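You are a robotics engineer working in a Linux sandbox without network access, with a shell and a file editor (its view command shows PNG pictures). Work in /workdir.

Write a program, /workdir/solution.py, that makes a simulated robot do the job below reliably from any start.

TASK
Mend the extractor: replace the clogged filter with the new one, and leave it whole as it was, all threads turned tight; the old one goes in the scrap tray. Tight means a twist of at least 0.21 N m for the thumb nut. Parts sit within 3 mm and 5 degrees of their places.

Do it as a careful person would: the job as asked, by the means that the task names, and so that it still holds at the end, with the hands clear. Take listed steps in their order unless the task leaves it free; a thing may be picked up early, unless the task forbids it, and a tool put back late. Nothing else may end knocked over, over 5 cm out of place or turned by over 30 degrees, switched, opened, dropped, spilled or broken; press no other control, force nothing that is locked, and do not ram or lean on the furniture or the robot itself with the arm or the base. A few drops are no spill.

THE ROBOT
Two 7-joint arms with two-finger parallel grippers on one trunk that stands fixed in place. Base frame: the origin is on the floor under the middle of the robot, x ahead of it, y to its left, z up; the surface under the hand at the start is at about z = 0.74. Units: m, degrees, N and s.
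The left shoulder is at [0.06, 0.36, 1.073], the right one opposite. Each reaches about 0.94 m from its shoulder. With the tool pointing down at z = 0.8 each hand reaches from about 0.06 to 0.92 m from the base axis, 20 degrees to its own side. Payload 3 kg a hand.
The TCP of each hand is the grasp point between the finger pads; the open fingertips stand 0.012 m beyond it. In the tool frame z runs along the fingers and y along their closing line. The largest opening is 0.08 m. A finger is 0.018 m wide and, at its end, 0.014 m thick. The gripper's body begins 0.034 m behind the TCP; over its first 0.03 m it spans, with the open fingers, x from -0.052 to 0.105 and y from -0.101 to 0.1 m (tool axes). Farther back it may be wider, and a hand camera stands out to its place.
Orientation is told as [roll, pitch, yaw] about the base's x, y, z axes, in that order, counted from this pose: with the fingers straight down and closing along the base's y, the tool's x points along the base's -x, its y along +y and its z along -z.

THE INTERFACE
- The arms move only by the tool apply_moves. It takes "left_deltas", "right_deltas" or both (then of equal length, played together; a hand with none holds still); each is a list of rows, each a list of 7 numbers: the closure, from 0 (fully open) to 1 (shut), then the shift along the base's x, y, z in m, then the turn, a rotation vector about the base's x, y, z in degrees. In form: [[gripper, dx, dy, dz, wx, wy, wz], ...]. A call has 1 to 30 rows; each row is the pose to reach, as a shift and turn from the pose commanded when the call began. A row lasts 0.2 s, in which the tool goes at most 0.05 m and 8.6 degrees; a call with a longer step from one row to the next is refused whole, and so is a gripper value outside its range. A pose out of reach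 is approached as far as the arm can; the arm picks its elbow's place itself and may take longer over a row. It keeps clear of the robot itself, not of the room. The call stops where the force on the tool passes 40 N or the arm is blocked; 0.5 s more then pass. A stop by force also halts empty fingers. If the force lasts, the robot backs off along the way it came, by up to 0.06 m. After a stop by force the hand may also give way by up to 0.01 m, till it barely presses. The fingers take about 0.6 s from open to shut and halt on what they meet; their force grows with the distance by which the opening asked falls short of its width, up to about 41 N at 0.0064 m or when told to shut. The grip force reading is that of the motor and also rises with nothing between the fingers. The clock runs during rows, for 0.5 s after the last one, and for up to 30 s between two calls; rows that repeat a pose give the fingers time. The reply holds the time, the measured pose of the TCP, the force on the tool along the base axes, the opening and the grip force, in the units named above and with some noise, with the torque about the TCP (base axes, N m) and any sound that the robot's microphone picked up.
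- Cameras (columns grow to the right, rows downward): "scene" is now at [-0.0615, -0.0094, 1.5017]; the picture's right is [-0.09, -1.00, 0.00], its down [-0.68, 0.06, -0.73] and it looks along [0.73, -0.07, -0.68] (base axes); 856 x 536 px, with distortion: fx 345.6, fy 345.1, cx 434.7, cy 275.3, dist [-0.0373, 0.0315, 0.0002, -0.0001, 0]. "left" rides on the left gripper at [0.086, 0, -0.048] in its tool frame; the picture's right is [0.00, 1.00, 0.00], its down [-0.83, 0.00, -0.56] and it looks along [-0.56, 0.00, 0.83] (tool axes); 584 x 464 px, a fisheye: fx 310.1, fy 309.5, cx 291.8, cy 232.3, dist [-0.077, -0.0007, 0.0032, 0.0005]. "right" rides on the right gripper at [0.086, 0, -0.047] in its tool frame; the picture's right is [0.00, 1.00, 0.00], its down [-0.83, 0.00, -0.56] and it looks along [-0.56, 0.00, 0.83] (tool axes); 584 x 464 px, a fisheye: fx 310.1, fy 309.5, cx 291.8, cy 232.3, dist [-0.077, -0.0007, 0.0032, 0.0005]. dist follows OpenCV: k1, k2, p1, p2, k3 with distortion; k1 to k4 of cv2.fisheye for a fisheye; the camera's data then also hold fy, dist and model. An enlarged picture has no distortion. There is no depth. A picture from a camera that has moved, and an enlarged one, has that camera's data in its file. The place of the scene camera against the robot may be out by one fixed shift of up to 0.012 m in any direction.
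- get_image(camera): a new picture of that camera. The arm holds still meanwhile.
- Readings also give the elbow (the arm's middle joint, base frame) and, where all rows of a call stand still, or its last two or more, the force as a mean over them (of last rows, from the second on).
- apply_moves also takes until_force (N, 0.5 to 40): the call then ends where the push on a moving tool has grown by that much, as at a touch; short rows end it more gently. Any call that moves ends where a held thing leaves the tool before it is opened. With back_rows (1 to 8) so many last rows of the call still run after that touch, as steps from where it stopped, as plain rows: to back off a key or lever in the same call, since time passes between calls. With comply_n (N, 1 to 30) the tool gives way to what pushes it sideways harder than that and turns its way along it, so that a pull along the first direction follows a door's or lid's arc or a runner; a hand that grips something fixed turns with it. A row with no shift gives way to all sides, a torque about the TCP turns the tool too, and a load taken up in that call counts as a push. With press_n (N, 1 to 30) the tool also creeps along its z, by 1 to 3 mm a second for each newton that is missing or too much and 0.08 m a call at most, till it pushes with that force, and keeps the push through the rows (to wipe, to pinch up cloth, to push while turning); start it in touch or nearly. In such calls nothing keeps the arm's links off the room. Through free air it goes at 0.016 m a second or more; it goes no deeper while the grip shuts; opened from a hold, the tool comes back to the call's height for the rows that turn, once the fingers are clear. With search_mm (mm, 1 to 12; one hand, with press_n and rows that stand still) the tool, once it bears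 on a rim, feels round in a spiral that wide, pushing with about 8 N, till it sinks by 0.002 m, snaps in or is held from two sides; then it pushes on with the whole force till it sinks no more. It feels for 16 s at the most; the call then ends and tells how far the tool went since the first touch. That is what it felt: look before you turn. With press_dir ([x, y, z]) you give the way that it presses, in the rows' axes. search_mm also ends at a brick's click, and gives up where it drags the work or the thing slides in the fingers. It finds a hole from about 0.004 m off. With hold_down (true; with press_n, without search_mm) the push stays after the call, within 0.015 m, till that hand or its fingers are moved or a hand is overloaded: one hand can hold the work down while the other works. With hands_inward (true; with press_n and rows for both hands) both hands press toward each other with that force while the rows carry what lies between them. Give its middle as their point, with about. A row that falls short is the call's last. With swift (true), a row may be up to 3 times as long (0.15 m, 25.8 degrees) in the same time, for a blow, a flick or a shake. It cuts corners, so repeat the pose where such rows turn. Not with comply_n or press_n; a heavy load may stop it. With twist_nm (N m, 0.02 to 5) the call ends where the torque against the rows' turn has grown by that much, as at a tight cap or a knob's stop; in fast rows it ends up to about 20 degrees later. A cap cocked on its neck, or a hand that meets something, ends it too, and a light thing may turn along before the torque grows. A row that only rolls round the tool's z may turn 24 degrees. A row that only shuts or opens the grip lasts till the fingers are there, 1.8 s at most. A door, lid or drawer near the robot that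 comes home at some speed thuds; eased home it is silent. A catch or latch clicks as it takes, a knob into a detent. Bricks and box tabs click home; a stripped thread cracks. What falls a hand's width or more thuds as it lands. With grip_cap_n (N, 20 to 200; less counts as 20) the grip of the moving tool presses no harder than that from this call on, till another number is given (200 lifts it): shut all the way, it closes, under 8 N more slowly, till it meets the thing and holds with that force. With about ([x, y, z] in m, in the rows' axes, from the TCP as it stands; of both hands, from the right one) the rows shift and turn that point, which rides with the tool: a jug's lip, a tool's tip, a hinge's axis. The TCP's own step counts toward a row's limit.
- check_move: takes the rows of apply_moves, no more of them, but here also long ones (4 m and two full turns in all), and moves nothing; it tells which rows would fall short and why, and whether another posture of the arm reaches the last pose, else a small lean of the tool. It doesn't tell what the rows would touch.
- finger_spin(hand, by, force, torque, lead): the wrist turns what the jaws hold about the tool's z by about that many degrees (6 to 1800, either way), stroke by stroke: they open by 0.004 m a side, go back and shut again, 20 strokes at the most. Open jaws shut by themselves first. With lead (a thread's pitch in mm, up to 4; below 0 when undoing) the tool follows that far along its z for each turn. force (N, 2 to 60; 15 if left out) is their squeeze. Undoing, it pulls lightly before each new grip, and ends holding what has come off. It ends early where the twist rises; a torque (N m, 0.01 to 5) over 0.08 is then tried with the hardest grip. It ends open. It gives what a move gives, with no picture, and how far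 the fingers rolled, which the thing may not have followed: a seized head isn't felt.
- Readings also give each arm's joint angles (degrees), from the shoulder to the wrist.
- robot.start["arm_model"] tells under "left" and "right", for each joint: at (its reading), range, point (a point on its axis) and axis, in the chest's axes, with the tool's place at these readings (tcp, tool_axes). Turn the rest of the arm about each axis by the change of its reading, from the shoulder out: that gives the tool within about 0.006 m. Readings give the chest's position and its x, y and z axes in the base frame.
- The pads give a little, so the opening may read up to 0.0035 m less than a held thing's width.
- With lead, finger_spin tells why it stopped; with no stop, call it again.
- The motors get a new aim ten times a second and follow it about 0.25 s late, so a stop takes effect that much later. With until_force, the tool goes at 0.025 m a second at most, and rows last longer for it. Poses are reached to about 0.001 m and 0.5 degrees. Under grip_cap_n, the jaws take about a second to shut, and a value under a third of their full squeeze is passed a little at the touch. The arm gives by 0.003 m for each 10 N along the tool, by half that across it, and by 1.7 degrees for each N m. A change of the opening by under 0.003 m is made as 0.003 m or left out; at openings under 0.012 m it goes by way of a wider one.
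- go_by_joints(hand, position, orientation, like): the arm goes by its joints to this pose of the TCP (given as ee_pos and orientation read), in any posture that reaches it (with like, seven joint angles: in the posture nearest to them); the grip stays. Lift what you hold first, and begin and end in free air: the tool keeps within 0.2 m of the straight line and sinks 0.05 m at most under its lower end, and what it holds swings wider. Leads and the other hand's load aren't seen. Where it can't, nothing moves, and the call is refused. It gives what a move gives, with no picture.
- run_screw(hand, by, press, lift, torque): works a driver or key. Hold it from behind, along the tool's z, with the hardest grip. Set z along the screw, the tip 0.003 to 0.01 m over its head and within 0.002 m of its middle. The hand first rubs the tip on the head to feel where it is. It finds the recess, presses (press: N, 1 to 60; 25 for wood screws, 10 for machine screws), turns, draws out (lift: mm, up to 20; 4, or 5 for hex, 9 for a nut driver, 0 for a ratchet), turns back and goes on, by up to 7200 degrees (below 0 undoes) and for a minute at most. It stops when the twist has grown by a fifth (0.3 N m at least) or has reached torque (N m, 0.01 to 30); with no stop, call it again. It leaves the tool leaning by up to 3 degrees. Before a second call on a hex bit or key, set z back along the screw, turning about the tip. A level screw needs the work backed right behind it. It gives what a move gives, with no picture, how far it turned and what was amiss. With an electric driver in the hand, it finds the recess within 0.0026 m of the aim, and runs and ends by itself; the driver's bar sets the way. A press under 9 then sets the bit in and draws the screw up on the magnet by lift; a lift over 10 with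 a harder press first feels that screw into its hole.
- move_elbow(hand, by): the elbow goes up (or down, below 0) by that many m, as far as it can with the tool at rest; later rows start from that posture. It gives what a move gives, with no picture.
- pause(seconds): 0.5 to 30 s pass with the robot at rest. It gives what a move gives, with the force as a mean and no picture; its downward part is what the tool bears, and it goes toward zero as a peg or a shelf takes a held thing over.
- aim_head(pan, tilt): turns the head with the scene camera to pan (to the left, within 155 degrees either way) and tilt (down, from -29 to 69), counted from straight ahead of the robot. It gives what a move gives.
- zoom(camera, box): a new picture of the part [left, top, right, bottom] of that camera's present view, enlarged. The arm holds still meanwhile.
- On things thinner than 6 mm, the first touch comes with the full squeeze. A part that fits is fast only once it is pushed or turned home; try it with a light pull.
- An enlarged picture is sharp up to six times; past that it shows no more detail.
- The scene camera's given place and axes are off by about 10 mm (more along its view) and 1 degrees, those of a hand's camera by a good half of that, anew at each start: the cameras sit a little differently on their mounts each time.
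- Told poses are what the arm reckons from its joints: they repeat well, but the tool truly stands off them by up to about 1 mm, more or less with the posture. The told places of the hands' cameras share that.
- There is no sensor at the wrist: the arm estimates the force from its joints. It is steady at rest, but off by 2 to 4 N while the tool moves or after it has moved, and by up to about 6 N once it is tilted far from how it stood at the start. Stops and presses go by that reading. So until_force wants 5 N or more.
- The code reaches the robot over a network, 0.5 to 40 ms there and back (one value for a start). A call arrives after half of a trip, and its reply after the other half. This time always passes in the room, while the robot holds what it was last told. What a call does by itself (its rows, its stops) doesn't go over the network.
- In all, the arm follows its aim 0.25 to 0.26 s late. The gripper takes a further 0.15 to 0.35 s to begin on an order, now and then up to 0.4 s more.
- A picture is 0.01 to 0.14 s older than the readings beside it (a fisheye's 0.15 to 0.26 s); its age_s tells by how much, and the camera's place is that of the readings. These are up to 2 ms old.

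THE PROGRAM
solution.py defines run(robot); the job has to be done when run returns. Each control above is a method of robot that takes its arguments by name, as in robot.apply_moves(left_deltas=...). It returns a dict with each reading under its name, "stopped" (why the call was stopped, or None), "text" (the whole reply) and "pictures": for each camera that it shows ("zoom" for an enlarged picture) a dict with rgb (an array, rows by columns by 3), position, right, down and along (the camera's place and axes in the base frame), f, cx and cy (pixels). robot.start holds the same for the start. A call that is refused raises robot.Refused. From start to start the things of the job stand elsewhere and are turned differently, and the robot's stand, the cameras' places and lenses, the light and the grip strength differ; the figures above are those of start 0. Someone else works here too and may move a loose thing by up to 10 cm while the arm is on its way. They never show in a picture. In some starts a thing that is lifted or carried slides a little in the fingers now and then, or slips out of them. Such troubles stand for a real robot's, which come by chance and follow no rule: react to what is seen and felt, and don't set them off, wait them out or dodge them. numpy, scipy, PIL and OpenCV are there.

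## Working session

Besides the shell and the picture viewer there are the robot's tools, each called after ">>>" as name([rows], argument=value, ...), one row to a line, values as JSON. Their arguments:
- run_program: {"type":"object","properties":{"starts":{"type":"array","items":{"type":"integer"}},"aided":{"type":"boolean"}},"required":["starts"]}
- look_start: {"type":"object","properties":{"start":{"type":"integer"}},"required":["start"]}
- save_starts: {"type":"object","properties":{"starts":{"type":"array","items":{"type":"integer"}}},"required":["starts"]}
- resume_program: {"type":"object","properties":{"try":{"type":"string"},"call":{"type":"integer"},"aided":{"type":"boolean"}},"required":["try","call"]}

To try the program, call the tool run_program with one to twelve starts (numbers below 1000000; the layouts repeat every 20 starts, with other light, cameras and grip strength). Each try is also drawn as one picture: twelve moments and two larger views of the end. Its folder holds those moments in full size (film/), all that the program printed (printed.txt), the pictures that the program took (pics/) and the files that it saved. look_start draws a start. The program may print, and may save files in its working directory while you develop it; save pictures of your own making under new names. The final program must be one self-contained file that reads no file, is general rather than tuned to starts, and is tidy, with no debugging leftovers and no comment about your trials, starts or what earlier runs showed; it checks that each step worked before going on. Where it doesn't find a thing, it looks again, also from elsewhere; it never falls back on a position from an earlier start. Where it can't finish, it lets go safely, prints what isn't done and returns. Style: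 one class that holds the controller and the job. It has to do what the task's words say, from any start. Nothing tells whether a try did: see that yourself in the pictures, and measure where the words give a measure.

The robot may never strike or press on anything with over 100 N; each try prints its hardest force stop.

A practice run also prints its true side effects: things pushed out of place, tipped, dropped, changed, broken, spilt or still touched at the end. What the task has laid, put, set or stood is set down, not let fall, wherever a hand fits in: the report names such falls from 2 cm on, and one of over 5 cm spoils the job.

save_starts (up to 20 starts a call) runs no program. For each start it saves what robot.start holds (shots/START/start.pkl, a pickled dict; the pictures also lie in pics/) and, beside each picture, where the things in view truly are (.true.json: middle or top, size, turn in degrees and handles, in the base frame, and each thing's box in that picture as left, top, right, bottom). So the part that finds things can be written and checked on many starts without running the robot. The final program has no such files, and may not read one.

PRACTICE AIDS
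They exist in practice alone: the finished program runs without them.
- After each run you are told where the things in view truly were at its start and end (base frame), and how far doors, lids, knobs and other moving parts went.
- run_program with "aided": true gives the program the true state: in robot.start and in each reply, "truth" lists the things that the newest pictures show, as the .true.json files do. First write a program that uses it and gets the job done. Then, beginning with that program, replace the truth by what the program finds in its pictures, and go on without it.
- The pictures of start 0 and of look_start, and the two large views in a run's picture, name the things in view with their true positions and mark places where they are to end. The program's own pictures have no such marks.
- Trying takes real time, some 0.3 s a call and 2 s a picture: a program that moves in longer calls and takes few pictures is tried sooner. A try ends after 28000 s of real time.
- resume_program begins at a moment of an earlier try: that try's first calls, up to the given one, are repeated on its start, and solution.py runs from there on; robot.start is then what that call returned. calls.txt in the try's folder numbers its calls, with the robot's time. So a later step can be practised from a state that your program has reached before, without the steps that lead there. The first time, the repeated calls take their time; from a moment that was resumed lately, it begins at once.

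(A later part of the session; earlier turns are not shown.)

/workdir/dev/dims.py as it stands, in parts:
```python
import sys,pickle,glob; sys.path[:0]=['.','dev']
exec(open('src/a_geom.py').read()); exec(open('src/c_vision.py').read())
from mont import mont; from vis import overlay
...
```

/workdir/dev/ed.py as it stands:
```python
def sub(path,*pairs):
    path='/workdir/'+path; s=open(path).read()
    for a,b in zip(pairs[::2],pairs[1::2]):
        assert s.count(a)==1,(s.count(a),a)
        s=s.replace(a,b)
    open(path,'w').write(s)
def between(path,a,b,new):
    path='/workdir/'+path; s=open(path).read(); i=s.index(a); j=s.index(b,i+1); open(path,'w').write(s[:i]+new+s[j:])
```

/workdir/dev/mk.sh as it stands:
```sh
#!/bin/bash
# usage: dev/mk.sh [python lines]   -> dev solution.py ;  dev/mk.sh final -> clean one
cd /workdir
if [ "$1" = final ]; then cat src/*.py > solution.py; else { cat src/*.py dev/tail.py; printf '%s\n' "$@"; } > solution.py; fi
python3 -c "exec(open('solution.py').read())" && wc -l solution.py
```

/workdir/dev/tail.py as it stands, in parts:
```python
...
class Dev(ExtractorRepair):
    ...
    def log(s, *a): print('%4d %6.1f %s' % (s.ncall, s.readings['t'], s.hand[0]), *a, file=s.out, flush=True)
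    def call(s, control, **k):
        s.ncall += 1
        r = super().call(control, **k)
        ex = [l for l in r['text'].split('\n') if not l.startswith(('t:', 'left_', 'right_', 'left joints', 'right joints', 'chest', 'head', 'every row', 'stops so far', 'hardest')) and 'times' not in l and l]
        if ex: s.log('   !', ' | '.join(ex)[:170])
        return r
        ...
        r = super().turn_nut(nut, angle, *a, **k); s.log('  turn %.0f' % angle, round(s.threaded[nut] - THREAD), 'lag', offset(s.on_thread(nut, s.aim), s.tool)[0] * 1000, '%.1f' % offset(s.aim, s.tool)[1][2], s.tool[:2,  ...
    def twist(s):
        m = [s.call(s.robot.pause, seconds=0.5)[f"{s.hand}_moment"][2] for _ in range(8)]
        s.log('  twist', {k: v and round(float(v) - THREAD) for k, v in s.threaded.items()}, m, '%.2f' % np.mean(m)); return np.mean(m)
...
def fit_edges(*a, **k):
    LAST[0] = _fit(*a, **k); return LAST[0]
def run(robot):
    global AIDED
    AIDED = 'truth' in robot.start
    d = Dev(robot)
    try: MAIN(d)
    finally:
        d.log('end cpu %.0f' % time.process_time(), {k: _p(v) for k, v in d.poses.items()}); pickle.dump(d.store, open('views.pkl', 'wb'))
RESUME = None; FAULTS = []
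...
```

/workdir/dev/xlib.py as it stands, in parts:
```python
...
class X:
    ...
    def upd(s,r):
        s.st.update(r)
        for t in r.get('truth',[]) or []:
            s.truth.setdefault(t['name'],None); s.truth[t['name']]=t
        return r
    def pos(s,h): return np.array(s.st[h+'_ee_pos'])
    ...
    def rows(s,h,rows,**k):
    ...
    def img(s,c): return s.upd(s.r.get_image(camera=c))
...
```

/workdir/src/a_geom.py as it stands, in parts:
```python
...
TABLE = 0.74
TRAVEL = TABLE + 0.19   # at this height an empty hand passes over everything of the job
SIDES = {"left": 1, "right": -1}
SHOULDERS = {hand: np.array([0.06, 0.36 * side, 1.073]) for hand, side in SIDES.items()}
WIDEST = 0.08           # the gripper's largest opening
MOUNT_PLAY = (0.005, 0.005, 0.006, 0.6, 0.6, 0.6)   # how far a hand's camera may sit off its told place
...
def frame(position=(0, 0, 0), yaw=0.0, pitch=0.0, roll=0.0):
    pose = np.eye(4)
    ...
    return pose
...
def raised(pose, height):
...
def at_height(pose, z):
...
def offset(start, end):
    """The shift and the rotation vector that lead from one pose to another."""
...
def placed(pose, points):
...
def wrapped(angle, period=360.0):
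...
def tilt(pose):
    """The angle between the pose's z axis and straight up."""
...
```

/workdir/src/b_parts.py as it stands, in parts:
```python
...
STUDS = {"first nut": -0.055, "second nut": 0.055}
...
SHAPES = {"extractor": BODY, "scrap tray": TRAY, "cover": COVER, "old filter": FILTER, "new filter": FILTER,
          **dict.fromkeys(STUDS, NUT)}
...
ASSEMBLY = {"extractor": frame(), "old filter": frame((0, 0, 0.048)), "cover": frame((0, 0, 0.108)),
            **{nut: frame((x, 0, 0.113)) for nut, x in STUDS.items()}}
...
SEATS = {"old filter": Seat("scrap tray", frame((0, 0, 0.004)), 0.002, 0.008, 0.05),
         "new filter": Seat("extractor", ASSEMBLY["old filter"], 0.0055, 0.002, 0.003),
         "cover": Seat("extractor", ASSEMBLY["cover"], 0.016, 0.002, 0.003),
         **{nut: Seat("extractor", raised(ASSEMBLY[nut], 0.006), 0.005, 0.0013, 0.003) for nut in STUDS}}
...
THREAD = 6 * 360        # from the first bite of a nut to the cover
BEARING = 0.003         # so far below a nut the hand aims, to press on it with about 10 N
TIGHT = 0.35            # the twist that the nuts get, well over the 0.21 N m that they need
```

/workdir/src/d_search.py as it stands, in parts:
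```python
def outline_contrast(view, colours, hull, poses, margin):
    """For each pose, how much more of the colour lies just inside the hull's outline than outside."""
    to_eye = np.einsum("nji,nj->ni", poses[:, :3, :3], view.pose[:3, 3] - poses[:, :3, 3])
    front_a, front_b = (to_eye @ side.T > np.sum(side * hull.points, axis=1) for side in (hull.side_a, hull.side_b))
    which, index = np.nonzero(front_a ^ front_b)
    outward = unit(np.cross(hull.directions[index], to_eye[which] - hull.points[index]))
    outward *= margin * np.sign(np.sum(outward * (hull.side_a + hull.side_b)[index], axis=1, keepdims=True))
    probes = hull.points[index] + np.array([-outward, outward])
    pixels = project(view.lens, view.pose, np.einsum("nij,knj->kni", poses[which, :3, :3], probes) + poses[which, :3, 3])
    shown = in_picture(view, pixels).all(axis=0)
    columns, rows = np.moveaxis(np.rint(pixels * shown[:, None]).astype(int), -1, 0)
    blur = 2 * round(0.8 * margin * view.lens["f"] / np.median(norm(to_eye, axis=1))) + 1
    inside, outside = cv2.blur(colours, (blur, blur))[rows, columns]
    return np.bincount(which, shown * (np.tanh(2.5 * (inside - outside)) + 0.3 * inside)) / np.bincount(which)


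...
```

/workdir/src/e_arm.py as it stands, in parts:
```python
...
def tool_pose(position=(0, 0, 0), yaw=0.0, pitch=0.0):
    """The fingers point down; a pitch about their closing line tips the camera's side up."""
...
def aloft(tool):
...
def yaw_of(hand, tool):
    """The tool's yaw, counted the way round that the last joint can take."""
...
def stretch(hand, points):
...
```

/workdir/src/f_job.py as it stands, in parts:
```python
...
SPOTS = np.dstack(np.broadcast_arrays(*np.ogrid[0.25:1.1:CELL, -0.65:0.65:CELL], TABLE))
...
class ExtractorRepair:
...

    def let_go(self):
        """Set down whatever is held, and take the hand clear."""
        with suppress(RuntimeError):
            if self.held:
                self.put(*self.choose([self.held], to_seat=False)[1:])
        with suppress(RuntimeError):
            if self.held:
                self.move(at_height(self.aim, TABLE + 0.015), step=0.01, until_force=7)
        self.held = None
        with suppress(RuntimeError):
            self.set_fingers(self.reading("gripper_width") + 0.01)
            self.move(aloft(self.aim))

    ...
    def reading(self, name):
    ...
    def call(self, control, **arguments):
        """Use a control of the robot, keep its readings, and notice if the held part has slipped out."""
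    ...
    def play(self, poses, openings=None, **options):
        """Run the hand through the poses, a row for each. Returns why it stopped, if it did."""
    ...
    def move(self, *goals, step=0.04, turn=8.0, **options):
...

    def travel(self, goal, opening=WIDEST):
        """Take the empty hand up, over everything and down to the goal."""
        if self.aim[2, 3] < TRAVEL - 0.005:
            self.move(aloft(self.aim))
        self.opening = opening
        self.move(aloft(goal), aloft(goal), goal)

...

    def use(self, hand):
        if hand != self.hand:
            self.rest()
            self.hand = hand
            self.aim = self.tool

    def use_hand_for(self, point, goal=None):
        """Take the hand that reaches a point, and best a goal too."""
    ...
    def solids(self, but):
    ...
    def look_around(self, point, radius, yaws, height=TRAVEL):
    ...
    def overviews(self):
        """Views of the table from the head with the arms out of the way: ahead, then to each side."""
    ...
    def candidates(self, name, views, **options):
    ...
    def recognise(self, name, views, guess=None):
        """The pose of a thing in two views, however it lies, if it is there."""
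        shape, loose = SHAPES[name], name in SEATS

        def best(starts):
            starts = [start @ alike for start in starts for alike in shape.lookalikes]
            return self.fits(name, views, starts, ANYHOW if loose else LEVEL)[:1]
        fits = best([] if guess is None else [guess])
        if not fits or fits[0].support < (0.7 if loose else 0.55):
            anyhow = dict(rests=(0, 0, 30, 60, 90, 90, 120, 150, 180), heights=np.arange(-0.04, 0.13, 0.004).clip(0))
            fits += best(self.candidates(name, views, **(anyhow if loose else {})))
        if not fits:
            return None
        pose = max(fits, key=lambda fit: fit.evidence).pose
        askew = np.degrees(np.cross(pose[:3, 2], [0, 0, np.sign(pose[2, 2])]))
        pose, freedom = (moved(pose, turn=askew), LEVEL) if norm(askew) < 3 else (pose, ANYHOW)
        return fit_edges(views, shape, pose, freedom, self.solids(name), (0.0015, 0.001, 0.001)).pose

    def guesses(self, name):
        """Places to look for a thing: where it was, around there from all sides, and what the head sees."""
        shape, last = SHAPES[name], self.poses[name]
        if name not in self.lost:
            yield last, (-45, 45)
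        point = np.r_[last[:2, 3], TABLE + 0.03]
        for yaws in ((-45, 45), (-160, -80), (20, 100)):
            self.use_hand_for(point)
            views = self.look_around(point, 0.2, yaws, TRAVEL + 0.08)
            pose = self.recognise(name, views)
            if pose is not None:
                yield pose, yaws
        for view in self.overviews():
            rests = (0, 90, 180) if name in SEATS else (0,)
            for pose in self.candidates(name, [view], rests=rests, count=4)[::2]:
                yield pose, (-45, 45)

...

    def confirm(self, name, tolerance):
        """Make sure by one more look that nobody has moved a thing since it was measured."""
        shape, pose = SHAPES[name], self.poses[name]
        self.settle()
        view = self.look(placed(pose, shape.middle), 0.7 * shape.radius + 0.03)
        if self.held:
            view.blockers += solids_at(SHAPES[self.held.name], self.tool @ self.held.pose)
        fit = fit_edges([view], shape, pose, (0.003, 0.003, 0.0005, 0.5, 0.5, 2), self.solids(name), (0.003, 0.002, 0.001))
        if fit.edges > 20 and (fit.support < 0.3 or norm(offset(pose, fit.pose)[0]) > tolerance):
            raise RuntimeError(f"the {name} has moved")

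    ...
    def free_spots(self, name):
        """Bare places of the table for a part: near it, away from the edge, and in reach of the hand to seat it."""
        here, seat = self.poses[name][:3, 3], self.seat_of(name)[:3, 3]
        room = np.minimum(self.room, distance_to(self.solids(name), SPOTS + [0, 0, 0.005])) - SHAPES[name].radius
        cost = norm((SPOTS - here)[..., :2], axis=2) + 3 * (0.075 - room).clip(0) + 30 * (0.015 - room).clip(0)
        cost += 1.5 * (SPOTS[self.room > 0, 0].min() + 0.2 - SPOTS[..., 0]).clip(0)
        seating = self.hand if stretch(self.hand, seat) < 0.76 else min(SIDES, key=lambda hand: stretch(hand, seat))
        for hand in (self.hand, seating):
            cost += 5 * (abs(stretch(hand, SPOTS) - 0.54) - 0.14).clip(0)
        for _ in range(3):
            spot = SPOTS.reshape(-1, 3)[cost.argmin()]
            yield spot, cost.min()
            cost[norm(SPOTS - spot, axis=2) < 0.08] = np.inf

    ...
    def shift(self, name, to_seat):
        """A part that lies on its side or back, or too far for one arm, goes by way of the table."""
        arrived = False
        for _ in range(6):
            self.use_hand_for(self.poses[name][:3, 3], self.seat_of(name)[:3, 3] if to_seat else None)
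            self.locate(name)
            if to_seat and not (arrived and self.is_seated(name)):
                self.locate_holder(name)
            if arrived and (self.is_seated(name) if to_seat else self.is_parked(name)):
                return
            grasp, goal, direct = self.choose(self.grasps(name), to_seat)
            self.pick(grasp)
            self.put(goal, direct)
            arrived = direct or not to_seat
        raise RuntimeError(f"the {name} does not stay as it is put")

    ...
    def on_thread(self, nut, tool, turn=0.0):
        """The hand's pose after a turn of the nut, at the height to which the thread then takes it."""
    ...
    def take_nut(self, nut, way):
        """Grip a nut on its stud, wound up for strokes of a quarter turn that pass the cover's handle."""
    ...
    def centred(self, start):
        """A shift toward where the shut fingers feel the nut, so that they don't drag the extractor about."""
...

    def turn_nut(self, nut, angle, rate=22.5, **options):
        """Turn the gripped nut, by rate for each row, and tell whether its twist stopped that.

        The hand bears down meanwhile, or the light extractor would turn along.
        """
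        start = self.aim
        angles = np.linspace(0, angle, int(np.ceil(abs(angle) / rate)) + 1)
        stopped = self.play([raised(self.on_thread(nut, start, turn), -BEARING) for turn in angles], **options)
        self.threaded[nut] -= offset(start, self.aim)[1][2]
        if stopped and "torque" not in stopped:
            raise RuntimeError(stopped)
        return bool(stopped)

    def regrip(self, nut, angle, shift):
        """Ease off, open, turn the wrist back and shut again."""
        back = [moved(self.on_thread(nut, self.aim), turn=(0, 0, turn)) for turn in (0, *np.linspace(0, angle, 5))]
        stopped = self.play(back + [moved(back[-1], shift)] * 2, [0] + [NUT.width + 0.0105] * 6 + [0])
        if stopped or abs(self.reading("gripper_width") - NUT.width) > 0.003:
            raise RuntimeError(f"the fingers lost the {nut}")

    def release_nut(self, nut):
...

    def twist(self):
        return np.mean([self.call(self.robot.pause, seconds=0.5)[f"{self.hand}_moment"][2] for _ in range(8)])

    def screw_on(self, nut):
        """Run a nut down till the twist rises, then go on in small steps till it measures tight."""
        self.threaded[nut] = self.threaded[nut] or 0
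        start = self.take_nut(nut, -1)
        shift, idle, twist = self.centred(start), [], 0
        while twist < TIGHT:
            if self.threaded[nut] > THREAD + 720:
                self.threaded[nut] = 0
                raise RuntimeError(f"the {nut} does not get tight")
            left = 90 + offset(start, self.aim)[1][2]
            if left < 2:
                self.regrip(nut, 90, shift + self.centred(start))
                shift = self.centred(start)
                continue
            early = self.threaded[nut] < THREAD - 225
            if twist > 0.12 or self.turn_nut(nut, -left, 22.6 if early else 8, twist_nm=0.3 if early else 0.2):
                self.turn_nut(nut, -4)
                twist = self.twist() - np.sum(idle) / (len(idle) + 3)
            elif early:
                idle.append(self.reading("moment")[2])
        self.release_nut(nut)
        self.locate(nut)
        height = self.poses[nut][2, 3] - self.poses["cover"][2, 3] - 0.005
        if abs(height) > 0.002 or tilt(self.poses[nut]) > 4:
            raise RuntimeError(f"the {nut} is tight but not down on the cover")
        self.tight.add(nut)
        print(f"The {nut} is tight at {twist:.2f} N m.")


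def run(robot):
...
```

```bash
cd /workdir && cut -c1-150 runs/017_start4/trace.txt | head -90
```

```text
 654  819.5 l resume off [ 0.1 -0.2  0.1]
 654  819.5 l == screw second nut
 660  826.4 l   recog extractor #62 [608.0 -6.3 738.4 y144.1 t0.0] d[-0.4  0.7 -1. ] [['0.69/111']] 0.3s
 661  826.4 l   located extractor err [-0.  -0.3 -1.9] true yaw -36.0 tilt 0
 667  833.5 l   recog second nut #63 [563.0 25.7 859.2 y-5.6 t0.0] d[ 0.1 -1.1  0.7] [['0.97/145', '0.65/201']] 0.1s
 668  833.5 l   located second nut err [-0.  -0.3 -0.3] true yaw 54.0 tilt 0
 671  835.8 l   confirm second nut #64 0.95/71 [0.3 0.2 0.1]
 676  842.6 l   turn -90 -2070 lag [0.1 0.  0.2] 0.0 [563.2  25.7] F [0.3, -0.8, 8.2] Mz 0.02 w 0.0265
 678  847.1 l   turn -90 -1980 lag [ 0.  -0.3  0.2] 0.1 [563.2  25.3] F [0.3, 1.6, 6.7] Mz 0.02 w 0.0265
 680  852.0 l   turn -90 -1890 lag [-0.1 -0.3 -0.5] 0.1 [563.   25.3] F [0.3, 2.0, 7.5] Mz 0.09 w 0.0265
 682  856.9 l   turn -90 -1800 lag [-0.2  0.2 -0.1] 0.1 [562.8  25.8] F [-1.7, 4.1, 8.9] Mz 0.03 w 0.0265
 684  861.3 l   turn -90 -1710 lag [ 0.3 -0.5  0. ] 0.0 [563.2  25.1] F [-0.1, 1.3, 8.2] Mz 0.03 w 0.0265
 686  866.0 l   turn -90 -1620 lag [ 0.  -0.2 -0.1] 0.2 [563.1  25.3] F [1.0, -2.2, 5.2] Mz 0.07 w 0.0265
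 688  870.7 l   turn -90 -1530 lag [ 0.1 -0.7  0. ] -0.2 [563.2  24.8] F [-1.2, -0.2, 7.9] Mz 0.15 w 0.0265
 690  875.6 l   turn -90 -1440 lag [ 0.  -0.5  0.4] -0.1 [563.1  25. ] F [-0.3, 0.3, 6.5] Mz 0.11 w 0.0265
 692  880.4 l   turn -90 -1350 lag [-0.2 -0.5  0. ] 0.0 [562.8  25. ] F [-1.3, -1.5, 8.0] Mz 0.05 w 0.0265
 694  885.3 l   turn -90 -1260 lag [ 0.2 -0.4  0.4] 0.1 [563.  25.] F [-2.1, -0.4, 6.3] Mz 0.02 w 0.0265
 696  889.9 l   turn -90 -1170 lag [-0.  -0.6  0.3] 0.1 [562.9  24.9] F [1.3, 0.5, 6.6] Mz 0.12 w 0.0265
 698  894.8 l   turn -90 -1080 lag [-0.1  0.1  0.8] -0.1 [562.7  25.7] F [0.7, 0.5, 8.3] Mz 0.05 w 0.0265
 700  899.5 l   turn -90 -990 lag [-0.1 -0.6 -0.1] 0.0 [562.6  25. ] F [0.0, 0.3, 5.6] Mz 0.12 w 0.0265
 702  904.4 l   turn -90 -900 lag [ 0.2 -0.6  0.7] 0.2 [562.8  25. ] F [-1.3, -1.1, 6.7] Mz 0.12 w 0.0265
 704  909.5 l   turn -90 -810 lag [-0.1 -0.1  0.7] 0.2 [562.6  25.5] F [-0.9, -0.2, 8.0] Mz 0.13 w 0.0265
 706  914.1 l   turn -90 -720 lag [-0.  -0.3  0.8] 0.0 [562.6  25.4] F [-0.1, 0.2, 6.7] Mz 0.1 w 0.0265
 708  919.0 l   turn -90 -630 lag [ 0.1 -0.6  0.2] 0.3 [562.7  25.1] F [-0.9, 0.2, 7.8] Mz -0.04 w 0.0265
 710  923.9 l   turn -90 -540 lag [-0.5 -0.8  0.2] 0.0 [562.2  24.7] F [-3.5, -3.1, 7.5] Mz 0.08 w 0.0265
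 712  928.8 l   turn -90 -450 lag [-0.3  0.2  0.7] 0.3 [562.   25.5] F [0.7, -1.3, 6.8] Mz 0.13 w 0.0265
 714  933.4 l   turn -90 -360 lag [-0.1 -0.3  0.5] 0.1 [562.   25.1] F [-0.7, -1.2, 5.3] Mz 0.05 w 0.0265
 716  938.1 l   turn -90 -270 lag [-0.1 -0.2  0.7] -0.1 [562.   25.2] F [2.1, -0.1, 5.8] Mz 0.14 w 0.0265
 718  943.0 l   turn -90 -180 lag [-0.1 -0.5  0.9] 0.2 [562.   24.9] F [-1.4, -0.9, 5.9] Mz 0.0 w 0.0265
 720  949.5 l   turn -90 -90 lag [-0.  -0.7  0.4] 0.0 [562.   24.7] F [-0.1, 0.6, 7.5] Mz 0.05 w 0.0265
 722  955.7 l   turn -90 0 lag [-0.1  0.1  0.4] 0.3 [561.9  25.5] F [-1.4, 2.0, 8.2] Mz 0.01 w 0.0265
 724  961.0 l    ! stopped in row 5 (left hand): the torque grew by the amount asked; the commanded pose is now the measured one
 724  961.0 l   turn -90 21 lag [0. 0. 1.] 0.0 [562.5  25.2] F [2.5, -2.9, 1.5] Mz -0.13 w 0.0265
 725  961.9 l   turn -4 25 lag [ 0.1 -0.1  1. ] 1.2 [562.6  25.1] F [-1.8, 0.4, 10.5] Mz 0.43 w 0.0265
 733  970.1 l   twist {'first nut': None, 'second nut': 25} [0.25, 0.2, 0.14, 0.19, 0.19, 0.04, 0.15, 0.19] 0.17
 734  971.1 l    ! stopped in row 3 (left hand): the torque grew by the amount asked; the commanded pose is now the measured one
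 734  971.1 l   turn -65 25 lag [0.  0.  0.9] 0.0 [562.6  25.1] F [1.6, -1.3, 1.9] Mz -0.08 w 0.0265
 735  972.0 l   turn -4 29 lag [0.  0.  0.9] 1.2 [562.6  25.1] F [-1.8, -1.2, 10.1] Mz 0.43 w 0.0265
 743  980.3 l   twist {'first nut': None, 'second nut': 29} [0.25, 0.25, 0.11, 0.17, 0.16, 0.22, 0.14, 0.26] 0.20
 744  981.2 l   turn -4 33 lag [ 0.1 -0.1  0.9] 1.1 [562.7  25. ] F [-0.8, 1.1, 10.4] Mz 0.41 w 0.0265
 752  989.4 l   twist {'first nut': None, 'second nut': 33} [0.1, 0.01, 0.02, 0.17, 0.16, 0.11, 0.05, -0.02] 0.08
 753  990.4 l    ! stopped in row 3 (left hand): the torque grew by the amount asked; the commanded pose is now the measured one
 753  990.4 l   turn -57 33 lag [0.  0.  0.7] 0.0 [563.2  24.9] F [3.7, -2.4, 1.5] Mz -0.27 w 0.0265
 754  991.4 l   turn -4 37 lag [ 0.  -0.1  0.7] 0.7 [563.2  24.8] F [0.3, -0.1, 10.1] Mz 0.39 w 0.0265
 762  999.6 l   twist {'first nut': None, 'second nut': 37} [0.26, 0.11, 0.11, -0.13, 0.09, -0.12, 0.08, -0.01] 0.05
 763 1000.6 l    ! stopped in row 3 (left hand): the torque grew by the amount asked; the commanded pose is now the measured one
 763 1000.6 l   turn -53 37 lag [0.  0.  0.7] 0.0 [563.2  24.8] F [2.5, -0.4, 1.0] Mz -0.21 w 0.0265
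 764 1001.5 l   turn -4 41 lag [ 0.2 -0.1  0.7] 1.4 [563.4  24.7] F [0.3, 0.9, 8.8] Mz 0.45 w 0.0265
 772 1009.7 l   twist {'first nut': None, 'second nut': 41} [0.15, 0.15, 0.15, 0.23, 0.04, 0.01, 0.14, 0.25] 0.14
 773 1010.7 l    ! stopped in row 3 (left hand): the torque grew by the amount asked; the commanded pose is now the measured one
 773 1010.7 l   turn -49 41 lag [0.  0.  0.9] 0.0 [562.9  24.2] F [2.2, -0.7, 2.9] Mz -0.19 w 0.0265
 774 1011.6 l   turn -4 45 lag [ 0.3 -0.3  0.9] 1.5 [563.2  23.9] F [0.0, 1.0, 9.3] Mz 0.59 w 0.0265
 782 1019.9 l   twist {'first nut': None, 'second nut': 45} [0.27, 0.25, 0.21, 0.27, 0.19, 0.29, 0.13, 0.13] 0.22
 783 1020.9 l   turn -4 49 lag [ 0.4 -0.4  0.8] 1.9 [563.3  23.8] F [-0.8, -2.5, 8.6] Mz 0.63 w 0.0265
 791 1029.1 l   twist {'first nut': None, 'second nut': 49} [0.32, 0.33, 0.14, 0.24, 0.11, 0.04, 0.28, 0.08] 0.19
 792 1030.1 l   turn -4 53 lag [ 0.4 -0.5  0.8] 2.0 [563.3  23.7] F [-1.8, -3.0, 8.9] Mz 0.54 w 0.0265
 800 1038.3 l   twist {'first nut': None, 'second nut': 53} [0.62, 0.39, 0.45, 0.39, 0.23, 0.12, 0.13, 0.14] 0.31
 801 1039.2 l   turn -4 57 lag [ 0.4 -0.4  0.7] 2.0 [563.3  23.8] F [-0.4, -2.7, 8.6] Mz 0.67 w 0.0265
 809 1047.5 l   twist {'first nut': None, 'second nut': 57} [0.48, 0.19, 0.12, 0.11, 0.12, 0.32, 0.16, 0.45] 0.24
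 810 1048.4 l   turn -4 61 lag [ 0.6 -0.7  0.7] 1.5 [563.5  23.5] F [0.2, -3.1, 8.5] Mz 0.64 w 0.0269
 818 1056.6 l   twist {'first nut': None, 'second nut': 61} [0.32, 0.2, 0.38, 0.4, 0.2, 0.33, 0.03, 0.1] 0.24
 819 1057.6 l   turn -4 65 lag [ 0.9 -1.1  0.8] 1.6 [563.8  23.1] F [-2.0, -1.3, 10.5] Mz 0.37 w 0.0269
 827 1065.8 l   twist {'first nut': None, 'second nut': 65} [0.18, 0.22, 0.02, 0.09, 0.31, 0.26, 0.27, 0.02] 0.17
 828 1066.8 l    ! stopped in row 3 (left hand): the torque grew by the amount asked; the commanded pose is now the measured one
 828 1066.8 l   turn -25 66 lag [0.  0.  0.8] 0.0 [563.8  23. ] F [2.1, -1.7, 1.6] Mz -0.06 w 0.0272
 829 1067.8 l   turn -4 70 lag [ 0.2 -0.8  0.9] 1.2 [564.   22.2] F [-2.1, -1.8, 10.2] Mz 0.48 w 0.0269
 837 1076.0 l   twist {'first nut': None, 'second nut': 70} [0.44, 0.46, 0.34, 0.01, 0.06, 0.06, 0.26, 0.25] 0.23
 838 1076.9 l   turn -4 74 lag [ 0.1 -1.2  0.9] 0.8 [563.9  21.8] F [-1.5, -1.1, 9.9] Mz 0.33 w 0.0269
 846 1085.2 l   twist {'first nut': None, 'second nut': 74} [0.35, 0.32, 0.1, 0.03, 0.31, 0.1, 0.08, 0.06] 0.17
 847 1086.2 l    ! stopped in row 3 (left hand): the torque grew by the amount asked; the commanded pose is now the measured one
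 847 1086.2 l   turn -16 75 lag [0.  0.  0.7] 0.0 [563.7  21.1] F [1.3, -2.7, 1.0] Mz -0.22 w 0.0269
 848 1087.1 l   turn -4 79 lag [-0.2  0.1  0.7] 1.5 [563.5  21.2] F [-2.6, -4.1, 9.2] Mz 0.32 w 0.0265
 856 1095.3 l   twist {'first nut': None, 'second nut': 79} [0.33, 0.12, 0.15, 0.06, -0.03, -0.06, 0.13, -0.11] 0.07
 857 1096.4 l    ! stopped in row 3 (left hand): the torque grew by the amount asked; the commanded pose is now the measured one
 857 1096.4 l   turn -11 79 lag [0.  0.  0.8] 0.0 [563.7  21. ] F [3.1, -2.1, 1.7] Mz -0.11 w 0.0265
 858 1097.3 l   turn -4 83 lag [-0.1 -0.5  0.9] 1.3 [563.6  20.5] F [-0.5, -2.3, 7.4] Mz 0.55 w 0.0262
 866 1105.6 l   twist {'first nut': None, 'second nut': 83} [0.23, 0.16, 0.17, 0.2, 0.43, 0.18, 0.03, 0.34] 0.22
 867 1106.5 l   turn -4 87 lag [-0.3 -1.4  0.8] 1.4 [563.4  19.6] F [-1.8, -3.1, 10.3] Mz 0.64 w 0.0265
 875 1114.7 l   twist {'first nut': None, 'second nut': 87} [0.3, 0.09, 0.11, 0.16, 0.41, 0.21, 0.1, 0.33] 0.21
 876 1115.7 l   turn -4 91 lag [ 0.  -0.5  1. ] 1.5 [563.7  20.5] F [-4.2, -0.9, 12.2] Mz 0.73 w 0.0265
 884 1123.9 l   twist {'first nut': None, 'second nut': 91} [0.55, 0.43, 0.17, 0.25, 0.21, 0.46, 0.07, 0.44] 0.32
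 886 1128.4 l   turn -4 95 lag [-0.1  2.4 -1.2] 1.6 [563.6  23.6] F [-2.2, 6.1, 6.5] Mz 0.59 w 0.0272
 894 1136.6 l   twist {'first nut': None, 'second nut': 95} [0.34, 0.4, 0.29, 0.3, 0.22, 0.26, 0.27, 0.17] 0.28
 895 1137.5 l   turn -4 99 lag [ 0.2  2.2 -1.4] 1.8 [563.9  23.4] F [-0.9, 4.8, 5.5] Mz 0.43 w 0.0272
 903 1145.8 l   twist {'first nut': None, 'second nut': 99} [0.29, 0.31, 0.26, 0.26, 0.27, 0.16, 0.14, 0.25] 0.24
 904 1146.7 l   turn -4 103 lag [-0.1  1.9 -1.5] 1.3 [563.6  23.1] F [-3.2, 6.8, 7.1] Mz 0.36 w 0.0272
 912 1154.9 l   twist {'first nut': None, 'second nut': 103} [0.25, 0.28, 0.15, 0.3, 0.06, 0.11, 0.11, 0.08] 0.17
 913 1155.9 l    ! stopped in row 3 (left hand): the torque grew by the amount asked; the commanded pose is now the measured one
 913 1155.9 l   turn -76 104 lag [ 0.   0.  -1.6] 0.0 [563.4  21.7] F [-1.7, -2.5, 2.2] Mz -0.11 w 0.0269
 914 1156.8 l   turn -4 108 lag [ 0.4 -0.4 -1.7] 0.9 [563.8  21.3] F [1.6, -4.7, 1.4] Mz 0.15 w 0.0265
```

```bash
cd /workdir && cat dev/xlib.py | head -50; cat dev/e7.py | head -30
```

```text
import numpy as np, cv2, json, time, pickle
from scipy.spatial.transform import Rotation as Rot
R0=np.diag([-1.,1,-1])
def down(yaw): return Rot.from_euler('z',yaw,degrees=True).as_matrix()@R0
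class X:
    def __init__(s,robot):
        s.r=robot; s.st=dict(robot.start); s.g={h:(0. if robot.start[h+'_grip_force']<3 else 1.) for h in ('left','right')}; s.truth={}
        for h in s.g:
            if s.g[h]==0: s.g[h]=float(np.clip(1-robot.start[h+'_gripper_width']/0.08,0,1))
        s.upd(robot.start)
    def upd(s,r):
        s.st.update(r)
        for t in r.get('truth',[]) or []:
            s.truth.setdefault(t['name'],None); s.truth[t['name']]=t
        return r
    def pos(s,h): return np.array(s.st[h+'_ee_pos'])
    def rot(s,h): return Rot.from_euler('xyz',s.st[h+'_orientation'],degrees=True).as_matrix()@R0
    def show(s,h,tag,r=None):
        r=r or s.st
        extra=[l for l in r['text'].split('\n') if not l.startswith(('t:','left_','right_','chest','head','left joints','right joints'))]
        print(tag,'t',r.get('t'),r.get(h+'_ee_pos'),r.get(h+'_orientation'),'F',r.get(h+'_wrist_force'),'M',r.get(h+'_moment'),'w',r.get(h+'_gripper_width'),r.get(h+'_grip_force'),r.get('stopped'),extra)
    def rows(s,h,rows,**k):
        return s.upd(s.r.apply_moves(**{h+'_deltas':[list(map(float,x)) for x in rows]},**k))
    def move(s,h,p=None,R=None,step=0.03,turn=8,hold=0,**k):
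        p0,Ra=s.pos(h),s.rot(h)
        d=np.zeros(3) if p is None else np.array(p)-p0
        w=np.zeros(3) if R is None else Rot.from_matrix(R@Ra.T).as_rotvec(degrees=True)
        n=int(max(1,np.ceil(np.linalg.norm(d)/step),np.ceil(np.linalg.norm(w)/turn)))
        n=min(n,30-hold)
        rows=[[s.g[h],*(d*i/n),*(w*i/n)] for i in range(1,n+1)]
        return s.rows(h,rows+rows[-1:]*hold,**k)
    def grip(s,h,width,**k):
        s.g[h]=1-width/0.08
        return s.rows(h,[[s.g[h],0,0,0,0,0,0]]*2,**k)
    def img(s,c): return s.upd(s.r.get_image(camera=c))
    def px(s,h,P):
        c=s.r.start['pictures'].get(h) if 'pictures' in s.r.start else None
        q=s.rot(h).T@(np.array(P)-s.pos(h))-np.array([0.086,0,-0.048])
        v=np.array([[0,1,0],[-0.8274,0,-0.5616],[-0.5616,0,0.8274]])@q
        th=np.arctan2(np.hypot(v[0],v[1]),v[2]); td=th*(1-0.077*th**2)
        return np.array([292,232])+310*td*v[:2]/np.hypot(v[0],v[1]), np.linalg.norm(v)
    def zoom(s,h,P,rad):
        u,d=s.px(h,P); a=max(310*rad/d,20)
        box=[int(max(0,u[0]-a)),int(max(0,u[1]-a)),int(min(584,u[0]+a)),int(min(464,u[1]+a))]
        return s.upd(s.r.zoom(camera=h,box=box))
    def tr(s,r,names=('thumb nut','filter cover','fume extractor')):
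        print('   truth',[(t['name'],t.get('centre'),t.get('yaw'),t.get('tilt')) for t in r.get('truth',[]) if t['name'] in names])
def run(robot):
    x=X(robot); h='left'; x.g[h]=1
    def tr(tag,r,name):
        T={}
        for t in r['truth']: T.setdefault(t['name'],[]).append(t)
        n=T.get(name,[dict(centre=None,yaw=None,tilt=None)])[0]
        e=T.get('fume extractor',[dict(centre=[0,0],yaw=None)])[0]
        print(tag,r[h+'_ee_pos'],'F',r[h+'_wrist_force'],'w',r[h+'_gripper_width'],n['centre'],n['yaw'],n['tilt'],'ex',e['centre'][:2],e['yaw'],(r['stopped'] or '')[:20],[l for l in r['text'].split('\n') if 'sound' in l or 'click' in l or 'crack' in l])
    p=x.pos(h); R=x.rot(h); N='filter cover'; x.img(h); tr('start',x.grip(h,0),N)
    for d in ((0,0),(0.001,0),(0.002,0),(0,-0.002),(0,0.003),(0,0)):
        o=R[:,0]*d[0]+R[:,1]*d[1]
        x.move(h,x.pos(h)+[0,0,0.025],R,step=0.006); x.move(h,p+o+[0,0,0.022],R,hold=1); tr('over',x.st,N)
        r=x.move(h,p+o,R,step=0.003,until_force=7); tr('down %s'%(d,),r,N)
    x.move(h,x.pos(h)+[0,0,0.035],R,step=0.006)
    x.move(h,[0.45,0.0,0.9],step=0.045);x.move(h,[0.45,0.0,0.77],step=0.045); x.move(h,[0.45,0,0.758],step=0.003); x.grip(h,0.08)
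    x.move(h,[0.45,0.0,0.94],step=0.045); x.move(h,p+[0,0,0.07],down(-93+45),step=0.045,hold=1); x.img(h)
    N='clogged filter'
    f=np.array(x.truth[N]['centre']); f[2]=0.838
    x.move(h,f,step=0.02); x.move(h,f); r=x.grip(h,0); p=x.pos(h); R=x.rot(h); tr('start',r,N)
    for d in ((0,0),(0.001,0),(0.002,0),(0,-0.002),(0,0.003),(-0.004,0),(0,0)):
        o=R[:,0]*d[0]+R[:,1]*d[1]
        x.move(h,x.pos(h)+[0,0,0.015],R,step=0.006); x.move(h,p+o+[0,0,0.012],R,hold=1); tr('over',x.st,N)
        r=x.move(h,p+o-[0,0,0.001],R,step=0.003,until_force=7); tr('down %s'%(d,),r,N)
    for d in ((0.003,0),(0,-0.004)):
        o=R[:,0]*d[0]+R[:,1]*d[1]
        x.move(h,x.pos(h)+[0,0,0.015],R,step=0.006); x.move(h,p+o+[0,0,0.008],R,hold=1); tr('over',x.st,N)
        r=x.rows(h,[[1,0,0,0,0,0,0]]*10,press_n=6,search_mm=5); tr('search %s'%(d,),r,N); print(r['t'],r['stopped'],[l for l in r['text'].split('\n') if not l.startswith(('t:','left','right','chest','head'))])
```

```bash
cd /workdir && cat > dev/e10.py <<'E'
def run(robot):
    x=X(robot); h='left'; x.g[h]=1; out=open('log.txt','w')
    x.img(h)
    def tr(tag,r):
        T=r['truth']; n=min((t for t in T if t['name']=='thumb nut'),key=lambda t:np.linalg.norm(t['centre']-x.pos(h)),default={'yaw':None}); e=[t for t in T if t['name']=='filter cover'][0]
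        print('%-6s'%tag,r[h+'_ee_pos'][2],'yaw',r[h+'_orientation'][2],'Fz',r[h+'_wrist_force'][2],'Mz',r[h+'_moment'][2],'nut',n['yaw'],'cov',e['yaw'],(r['stopped'] or '')[20:60],[l for l in r['text'].split('\n') if 'sound' in l or 'click' in l or 'crack' in l],file=out,flush=True)
    tr('start',x.rows(h,[[1,0,0,0,0,0,0]]))
    tr('press',x.rows(h,[[1,0,0,-0.005,0,0,0]]*2))
    for i in range(12):
        tr('turn',x.rows(h,[[1,0,0,0,0,0,-3],[1,0,0,0,0,0,-6]]))
        tr(' still',x.rows(h,[[1,0,0,0,0,0,0]]))
        if i in (5,8):
            for k in range(2): tr(' still',x.rows(h,[[1,0,0,0,0,0,0]]))
            for k in range(3): tr(' pause',x.upd(robot.pause(seconds=0.5)))
E
cat dev/xlib.py dev/e10.py > solution.py
```

```text
(no output)
```

>>> resume_program(try="017_start4", call=723, aided=true)

```text
start 4: the program ran to its end; ended at 990 s after 37 calls; force stops 0; side effects: fx nut0 is still touched; picture: runs/018_start4/film.png
truly, at the start (base frame, m): fume extractor middle [0.607, -0.007, 0.802], turned -39.0 degrees; new filter middle [0.674, 0.2, 0.775], turned 41.0 degrees; filter cover middle [0.607, -0.007, 0.86], turned -39.0 degrees; thumb nut middle [0.564, 0.027, 0.861], turned -39.0 degrees; thumb nut middle [0.65, -0.042, 0.861], turned -39.0 degrees; clogged filter middle [0.607, -0.007, 0.818], turned -39.0 degrees; scrap tray inside top [0.738, -0.221, 0.744], turned -91.0 degrees; spares tray middle [0.689, 0.216, 0.744], turned -72.0 degrees; scrap tray middle [0.738, -0.221, 0.755], turned -91.0 degrees
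truly, at the end (base frame, m): fume extractor middle [0.607, -0.006, 0.802], turned -36.0 degrees; new filter middle [0.606, -0.007, 0.818], turned 48.0 degrees; filter cover middle [0.606, -0.006, 0.86], turned -35.0 degrees; thumb nut middle [0.562, 0.026, 0.861], turned 1.0 degrees; thumb nut middle [0.652, -0.038, 0.867], turned 55.0 degrees; clogged filter middle [0.738, -0.221, 0.774], turned -30.0 degrees; scrap tray inside top [0.738, -0.221, 0.744], turned -91.0 degrees; spares tray middle [0.689, 0.216, 0.744], turned -72.0 degrees; scrap tray middle [0.738, -0.221, 0.755], turned -91.0 degrees; fume extractor leaflet middle [1.004, 0.033, 0.873], turned -103.0 degrees
```

```bash
cd /workdir && cat runs/018*/log.txt
```

```text
start  0.8689 yaw 8.9 Fz 1.9 Mz 0.11 nut 52.0 cov -35.0  []
press  0.8689 yaw 8.9 Fz 10.6 Mz 0.12 nut 52.0 cov -35.0  []
turn   0.8689 yaw 3.5 Fz 12.0 Mz 0.11 nut 47.0 cov -35.0  []
 still 0.8689 yaw 3.4 Fz 13.5 Mz 0.09 nut 47.0 cov -35.0  []
turn   0.8689 yaw -2.4 Fz 14.1 Mz 0.33 nut 41.0 cov -35.0  []
 still 0.8688 yaw -2.6 Fz 11.7 Mz 0.12 nut 41.0 cov -35.0  []
turn   0.8688 yaw -8.2 Fz 12.4 Mz 0.28 nut 35.0 cov -35.0  []
 still 0.8688 yaw -8.4 Fz 14.4 Mz 0.22 nut 35.0 cov -35.0  []
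turn   0.8688 yaw -14.2 Fz 10.7 Mz 0.26 nut 30.0 cov -35.0  []
 still 0.8688 yaw -14.5 Fz 11.2 Mz 0.24 nut 30.0 cov -35.0  []
turn   0.8688 yaw -20.2 Fz 12.5 Mz 0.46 nut 25.0 cov -35.0  []
 still 0.8688 yaw -20.6 Fz 11.8 Mz 0.16 nut 24.0 cov -35.0  []
turn   0.8688 yaw -26.0 Fz 12.1 Mz 0.45 nut 19.0 cov -35.0  []
 still 0.8688 yaw -26.3 Fz 9.3 Mz 0.35 nut 19.0 cov -35.0  []
 still 0.8688 yaw -26.5 Fz 12.4 Mz 0.21 nut 19.0 cov -35.0  []
 still 0.8688 yaw -26.5 Fz 12.9 Mz 0.22 nut 19.0 cov -35.0  []
 pause 0.8688 yaw -26.6 Fz 9.1 Mz 0.21 nut 19.0 cov -35.0  []
 pause 0.8688 yaw -26.6 Fz 12.2 Mz 0.04 nut 19.0 cov -35.0  []
 pause 0.8688 yaw -26.7 Fz 11.8 Mz 0.01 nut 19.0 cov -35.0  []
turn   0.8685 yaw -31.8 Fz 12.0 Mz 0.54 nut 14.0 cov -35.0  []
 still 0.8685 yaw -32.2 Fz 9.6 Mz 0.38 nut 14.0 cov -35.0  []
turn   0.8685 yaw -37.8 Fz 10.7 Mz 0.63 nut 10.0 cov -35.0  []
 still 0.8685 yaw -38.2 Fz 11.5 Mz 0.35 nut 9.0 cov -35.0  []
turn   0.8685 yaw -43.6 Fz 10.5 Mz 0.73 nut 5.0 cov -35.0  []
 still 0.8685 yaw -44.0 Fz 12.4 Mz 0.43 nut 5.0 cov -35.0  []
 still 0.8685 yaw -44.2 Fz 9.2 Mz 0.42 nut 5.0 cov -35.0  []
 still 0.8685 yaw -44.3 Fz 9.6 Mz 0.2 nut 4.0 cov -35.0  []
 pause 0.8685 yaw -44.4 Fz 11.0 Mz 0.16 nut 4.0 cov -35.0  []
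 pause 0.8685 yaw -44.4 Fz 11.9 Mz 0.05 nut 4.0 cov -35.0  []
 pause 0.8685 yaw -44.4 Fz 11.4 Mz 0.27 nut 4.0 cov -35.0  []
turn   0.8685 yaw -49.6 Fz 11.8 Mz 0.55 nut 1.0 cov -35.0  []
 still 0.8685 yaw -50.1 Fz 11.5 Mz 0.48 nut 1.0 cov -35.0  []
turn   0.8685 yaw -55.9 Fz 9.7 Mz 0.39 nut 1.0 cov -35.0  []
 still 0.8685 yaw -56.2 Fz 10.2 Mz 0.3 nut 1.0 cov -35.0  []
turn   0.8685 yaw -62.1 Fz 11.4 Mz 0.44 nut 1.0 cov -35.0  []
 still 0.8685 yaw -62.3 Fz 11.5 Mz 0.34 nut 1.0 cov -35.0  []
```

```bash
cd /workdir && python3 - <<'E'
import sys; sys.path.insert(0,'dev')
from ed import *
p='src/f_job.py'
between(p,'    def twist(self):','def run(robot):','''    def screw_on(self, nut):
        """Run a nut down in strokes, then in ever smaller steps till its twist measures tight.

        The twist is read right after each step, for it fades as the pads creep.
        """
        self.threaded[nut] = self.threaded[nut] or 0
        start = self.take_nut(nut, -1)
        shift, idle, twists = self.centred(start), [0.1], [0] * 8
        while np.mean(twists[-2:]) < TIGHT + 0.17 and np.mean(twists[-8:]) < TIGHT + 0.08:
            if self.threaded[nut] > THREAD + 720:
                self.threaded[nut] = 0
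                raise RuntimeError(f"the {nut} does not get tight")
            if offset(start, self.aim)[1][2] < -87:
                self.regrip(nut, offset(self.aim, start)[1][2], shift + self.centred(start))
                shift = self.centred(start)
            step = 6 if max(twists[-2:]) > 0.17 else 15 if self.threaded[nut] > THREAD - 100 else 90
            self.turn_nut(nut, -min(step, max(90 + offset(start, self.aim)[1][2], 6)))
            twists.append(self.reading("moment")[2] - np.median(idle))
            if step == 90 and twists[-1] < 0.17:
                idle.append(self.reading("moment")[2])
        self.release_nut(nut)
        self.locate(nut)
        if abs(self.poses[nut][2, 3] - TABLE - ASSEMBLY[nut][2, 3]) > 0.002 or tilt(self.poses[nut]) > 4:
            raise RuntimeError(f"the {nut} is tight but not down on the cover")
        self.tight.add(nut)
        print(f"The {nut} is tight at {np.mean(twists[-2:]):.2f} N m.")


''')
between(p,'    def turn_nut(','    def regrip(','''    def turn_nut(self, nut, angle):
        """Turn the gripped nut. The hand bears down meanwhile, or the light extractor would turn along."""
        turns = np.linspace(0, angle, 3 + int(abs(angle) / 31))
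        stopped = self.play([raised(self.on_thread(nut, self.aim, turn), -BEARING) for turn in turns])
        self.threaded[nut] -= angle
        if stopped:
            raise RuntimeError(stopped)

''')
sub(p,'turns = np.linspace(0, angle, 3 + int(abs(angle) / 31))','angles = np.linspace(0, angle, 3 + int(abs(angle) / 31))','-BEARING) for turn in turns])','-BEARING) for turn in angles])')
between(p,'    def travel(','    def use(self','''    def swing(self, goal):
        """Take the empty hand high up and on to the goal by the joints, into a posture with the elbow upright."""
        self.move(at_height(self.aim, max(self.aim[2, 3], TRAVEL + 0.07)))
        self.call(self.robot.go_by_joints, hand=self.hand, position=goal[:3, 3].tolist(),
                  orientation=[0, 0, float(wrapped(yaw_of(self.hand, goal)))], like=POSTURE)
        self.aim = self.tool

    def travel(self, goal, opening=WIDEST):
        """Take the empty hand up, over everything and down to the goal."""
        if self.aim[2, 3] < TRAVEL - 0.005:
            self.move(aloft(self.aim))
        if abs(self.reading("joint angles")[2]) > 65:
            self.swing(tool_pose((0.55, 0.25 * SIDES[self.hand], TRAVEL + 0.1)))
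        self.opening = opening
        self.move(aloft(goal), aloft(goal), goal)

    def rest(self):
        goal = tool_pose((0.3, 0.38 * SIDES[self.hand], 1.12))
        if norm(offset(self.aim, goal)[0]) > 0.01:
            self.swing(goal)

''')
sub('src/a_geom.py','WIDEST = 0.08 ','POSTURE = [0, -20, 0, 135, 0, 60, 0]    # joint angles with the elbow over the line from shoulder to hand\nWIDEST = 0.08 ')
sub('src/b_parts.py','TIGHT = 0.35            # the twist that the nuts get, well over the 0.21 N m that they need','TIGHT = 0.21            # the least twist that the nuts need')
between(p,'    def guesses(','    def confirm(','''    def riders(self, name):
        """The parts that lie on or in the extractor or the tray, with their poses in its frame."""
        poses = {part: inv(self.poses[name]) @ self.poses[part] for part in SEATS if part not in self.lost}
        return {part: pose for part, pose in poses.items()
                if name not in SEATS and np.all(abs(pose[:2, 3]) < SHAPES[name].size[:2] / 2)}

    def guesses(self, name, riders):
        """Places to look for a thing: where it was, under what it bears, around there, and what the head sees."""
        last = self.poses[name]
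        if name not in self.lost:
            yield last, (-45, 45)
        for part in sorted(set(riders) - set(STUDS))[:1]:
            with suppress(RuntimeError):
                self.locate(part)
            yield self.poses[part] @ inv(riders[part]), (-45, 45)
        point = np.r_[last[:2, 3], TABLE + 0.03]
        for yaws in ((-45, 45), (-160, -80), (20, 100)):
            self.use_hand_for(point)
            pose = self.recognise(name, self.look_around(point, 0.2, yaws, TRAVEL + 0.08))
            if pose is not None:
                yield pose, yaws
        for view in self.overviews():
            rests = (0, 90, 180) if name in SEATS else (0,)
            for pose in self.candidates(name, [view], rests=rests, count=4)[::2]:
                yield pose, (-45, 45)

    def locate(self, name):
        """Measure a thing from two sides with the hand's camera, till it lies where the camera is aimed."""
        shape, last, riders = SHAPES[name], self.poses[name], self.riders(name)
        for pose, yaws in self.guesses(name, riders):
            for _ in range(3):
                middle = placed(pose, shape.middle)
                if stretch(self.hand, middle) > 0.8:
                    self.use_hand_for(middle)
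                pose = self.recognise(name, self.look_around(middle, 0.7 * shape.radius + 0.03, yaws), pose)
                if pose is None:
                    break
                if norm(placed(pose, shape.middle) - middle) < 0.012:
                    pose = min((pose @ twin for twin in shape.twins), key=lambda twin: norm(offset(last, twin)[1]))
                    self.poses.update({name: pose, **{part: pose @ local for part, local in riders.items()}})
                    self.lost.discard(name)
                    return
        self.lost.add(name)
        raise RuntimeError(f"the {name} is not to be found")

''')
sub(p,'''        return fit_edges(views, shape, pose, freedom, self.solids(name), (0.0015, 0.001, 0.001)).pose
''','''        pose = fit_edges(views, shape, pose, freedom, self.solids(name), (0.0015, 0.001, 0.001)).pose
        return at_height(pose, TABLE) if tilt(pose) < 1 and abs(pose[2, 3] - TABLE) < 0.0025 else pose
''')
sub(p,'''            self.locate(name)
            if to_seat and not (arrived''','''            if name in self.riders("extractor") and not arrived:
                self.locate("extractor")
            self.locate(name)
            if to_seat and not (arrived''')
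sub(p,'''        seating = self.hand if''','''        cost += 3 * (abs(SPOTS[..., 1]) - 0.4).clip(0)
        seating = self.hand if''')
sub('src/d_search.py','''    return np.bincount(which, shown * (np.tanh(2.5 * (inside - outside)) + 0.3 * inside)) / np.bincount(which)''',
'''    contrast = shown * (np.tanh(2.5 * (inside - outside)) + 0.3 * inside)
    return np.bincount(which, contrast, len(poses)) / np.bincount(which, minlength=len(poses)).clip(1)''')
between('dev/tail.py','    def twist(s):','    def let_go','''    def swing(s, goal):
        a = s.reading('joint angles'); super().swing(goal); s.log('  swing', a, '->', s.reading('joint angles'), s.reading('elbow'))
''')
sub('dev/tail.py',"        if ex: s.log(","        s.ymax = max(getattr(s, 'ymax', 0), s.readings['left_elbow'][1])\n        if ex: s.log(","'end cpu %.0f' % time.process_time(),","'end cpu %.0f' % time.process_time(), 'elbow', d.ymax,")
E
dev/mk.sh "RESUME='/workdir/runs/016_start4/state654.pkl'"
```

```text
1358 solution.py
```

>>> resume_program(try="016_start4", call=654, aided=true)

```text
start 4: the program ran to its end; ended at 1152 s after 192 calls; force stops 0; side effects: none; picture: runs/019_start4/film.png
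truly, at the start (base frame, m): fume extractor middle [0.607, -0.007, 0.802], turned -39.0 degrees; new filter middle [0.674, 0.2, 0.775], turned 41.0 degrees; filter cover middle [0.607, -0.007, 0.86], turned -39.0 degrees; thumb nut middle [0.564, 0.027, 0.861], turned -39.0 degrees; thumb nut middle [0.65, -0.042, 0.861], turned -39.0 degrees; clogged filter middle [0.607, -0.007, 0.818], turned -39.0 degrees; scrap tray inside top [0.738, -0.221, 0.744], turned -91.0 degrees; spares tray middle [0.689, 0.216, 0.744], turned -72.0 degrees; scrap tray middle [0.738, -0.221, 0.755], turned -91.0 degrees
truly, at the end (base frame, m): fume extractor middle [0.609, -0.005, 0.802], turned -35.0 degrees; new filter middle [0.609, -0.005, 0.818], turned 49.0 degrees; filter cover middle [0.608, -0.005, 0.86], turned -35.0 degrees; thumb nut middle [0.564, 0.026, 0.861], turned 9.0 degrees; thumb nut middle [0.654, -0.037, 0.861], turned 18.0 degrees; clogged filter middle [0.738, -0.221, 0.774], turned -30.0 degrees; scrap tray inside top [0.738, -0.221, 0.744], turned -91.0 degrees
The second nut is tight at 0.44 N m.
The first nut is tight at 0.40 N m.
The filter is replaced.
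```

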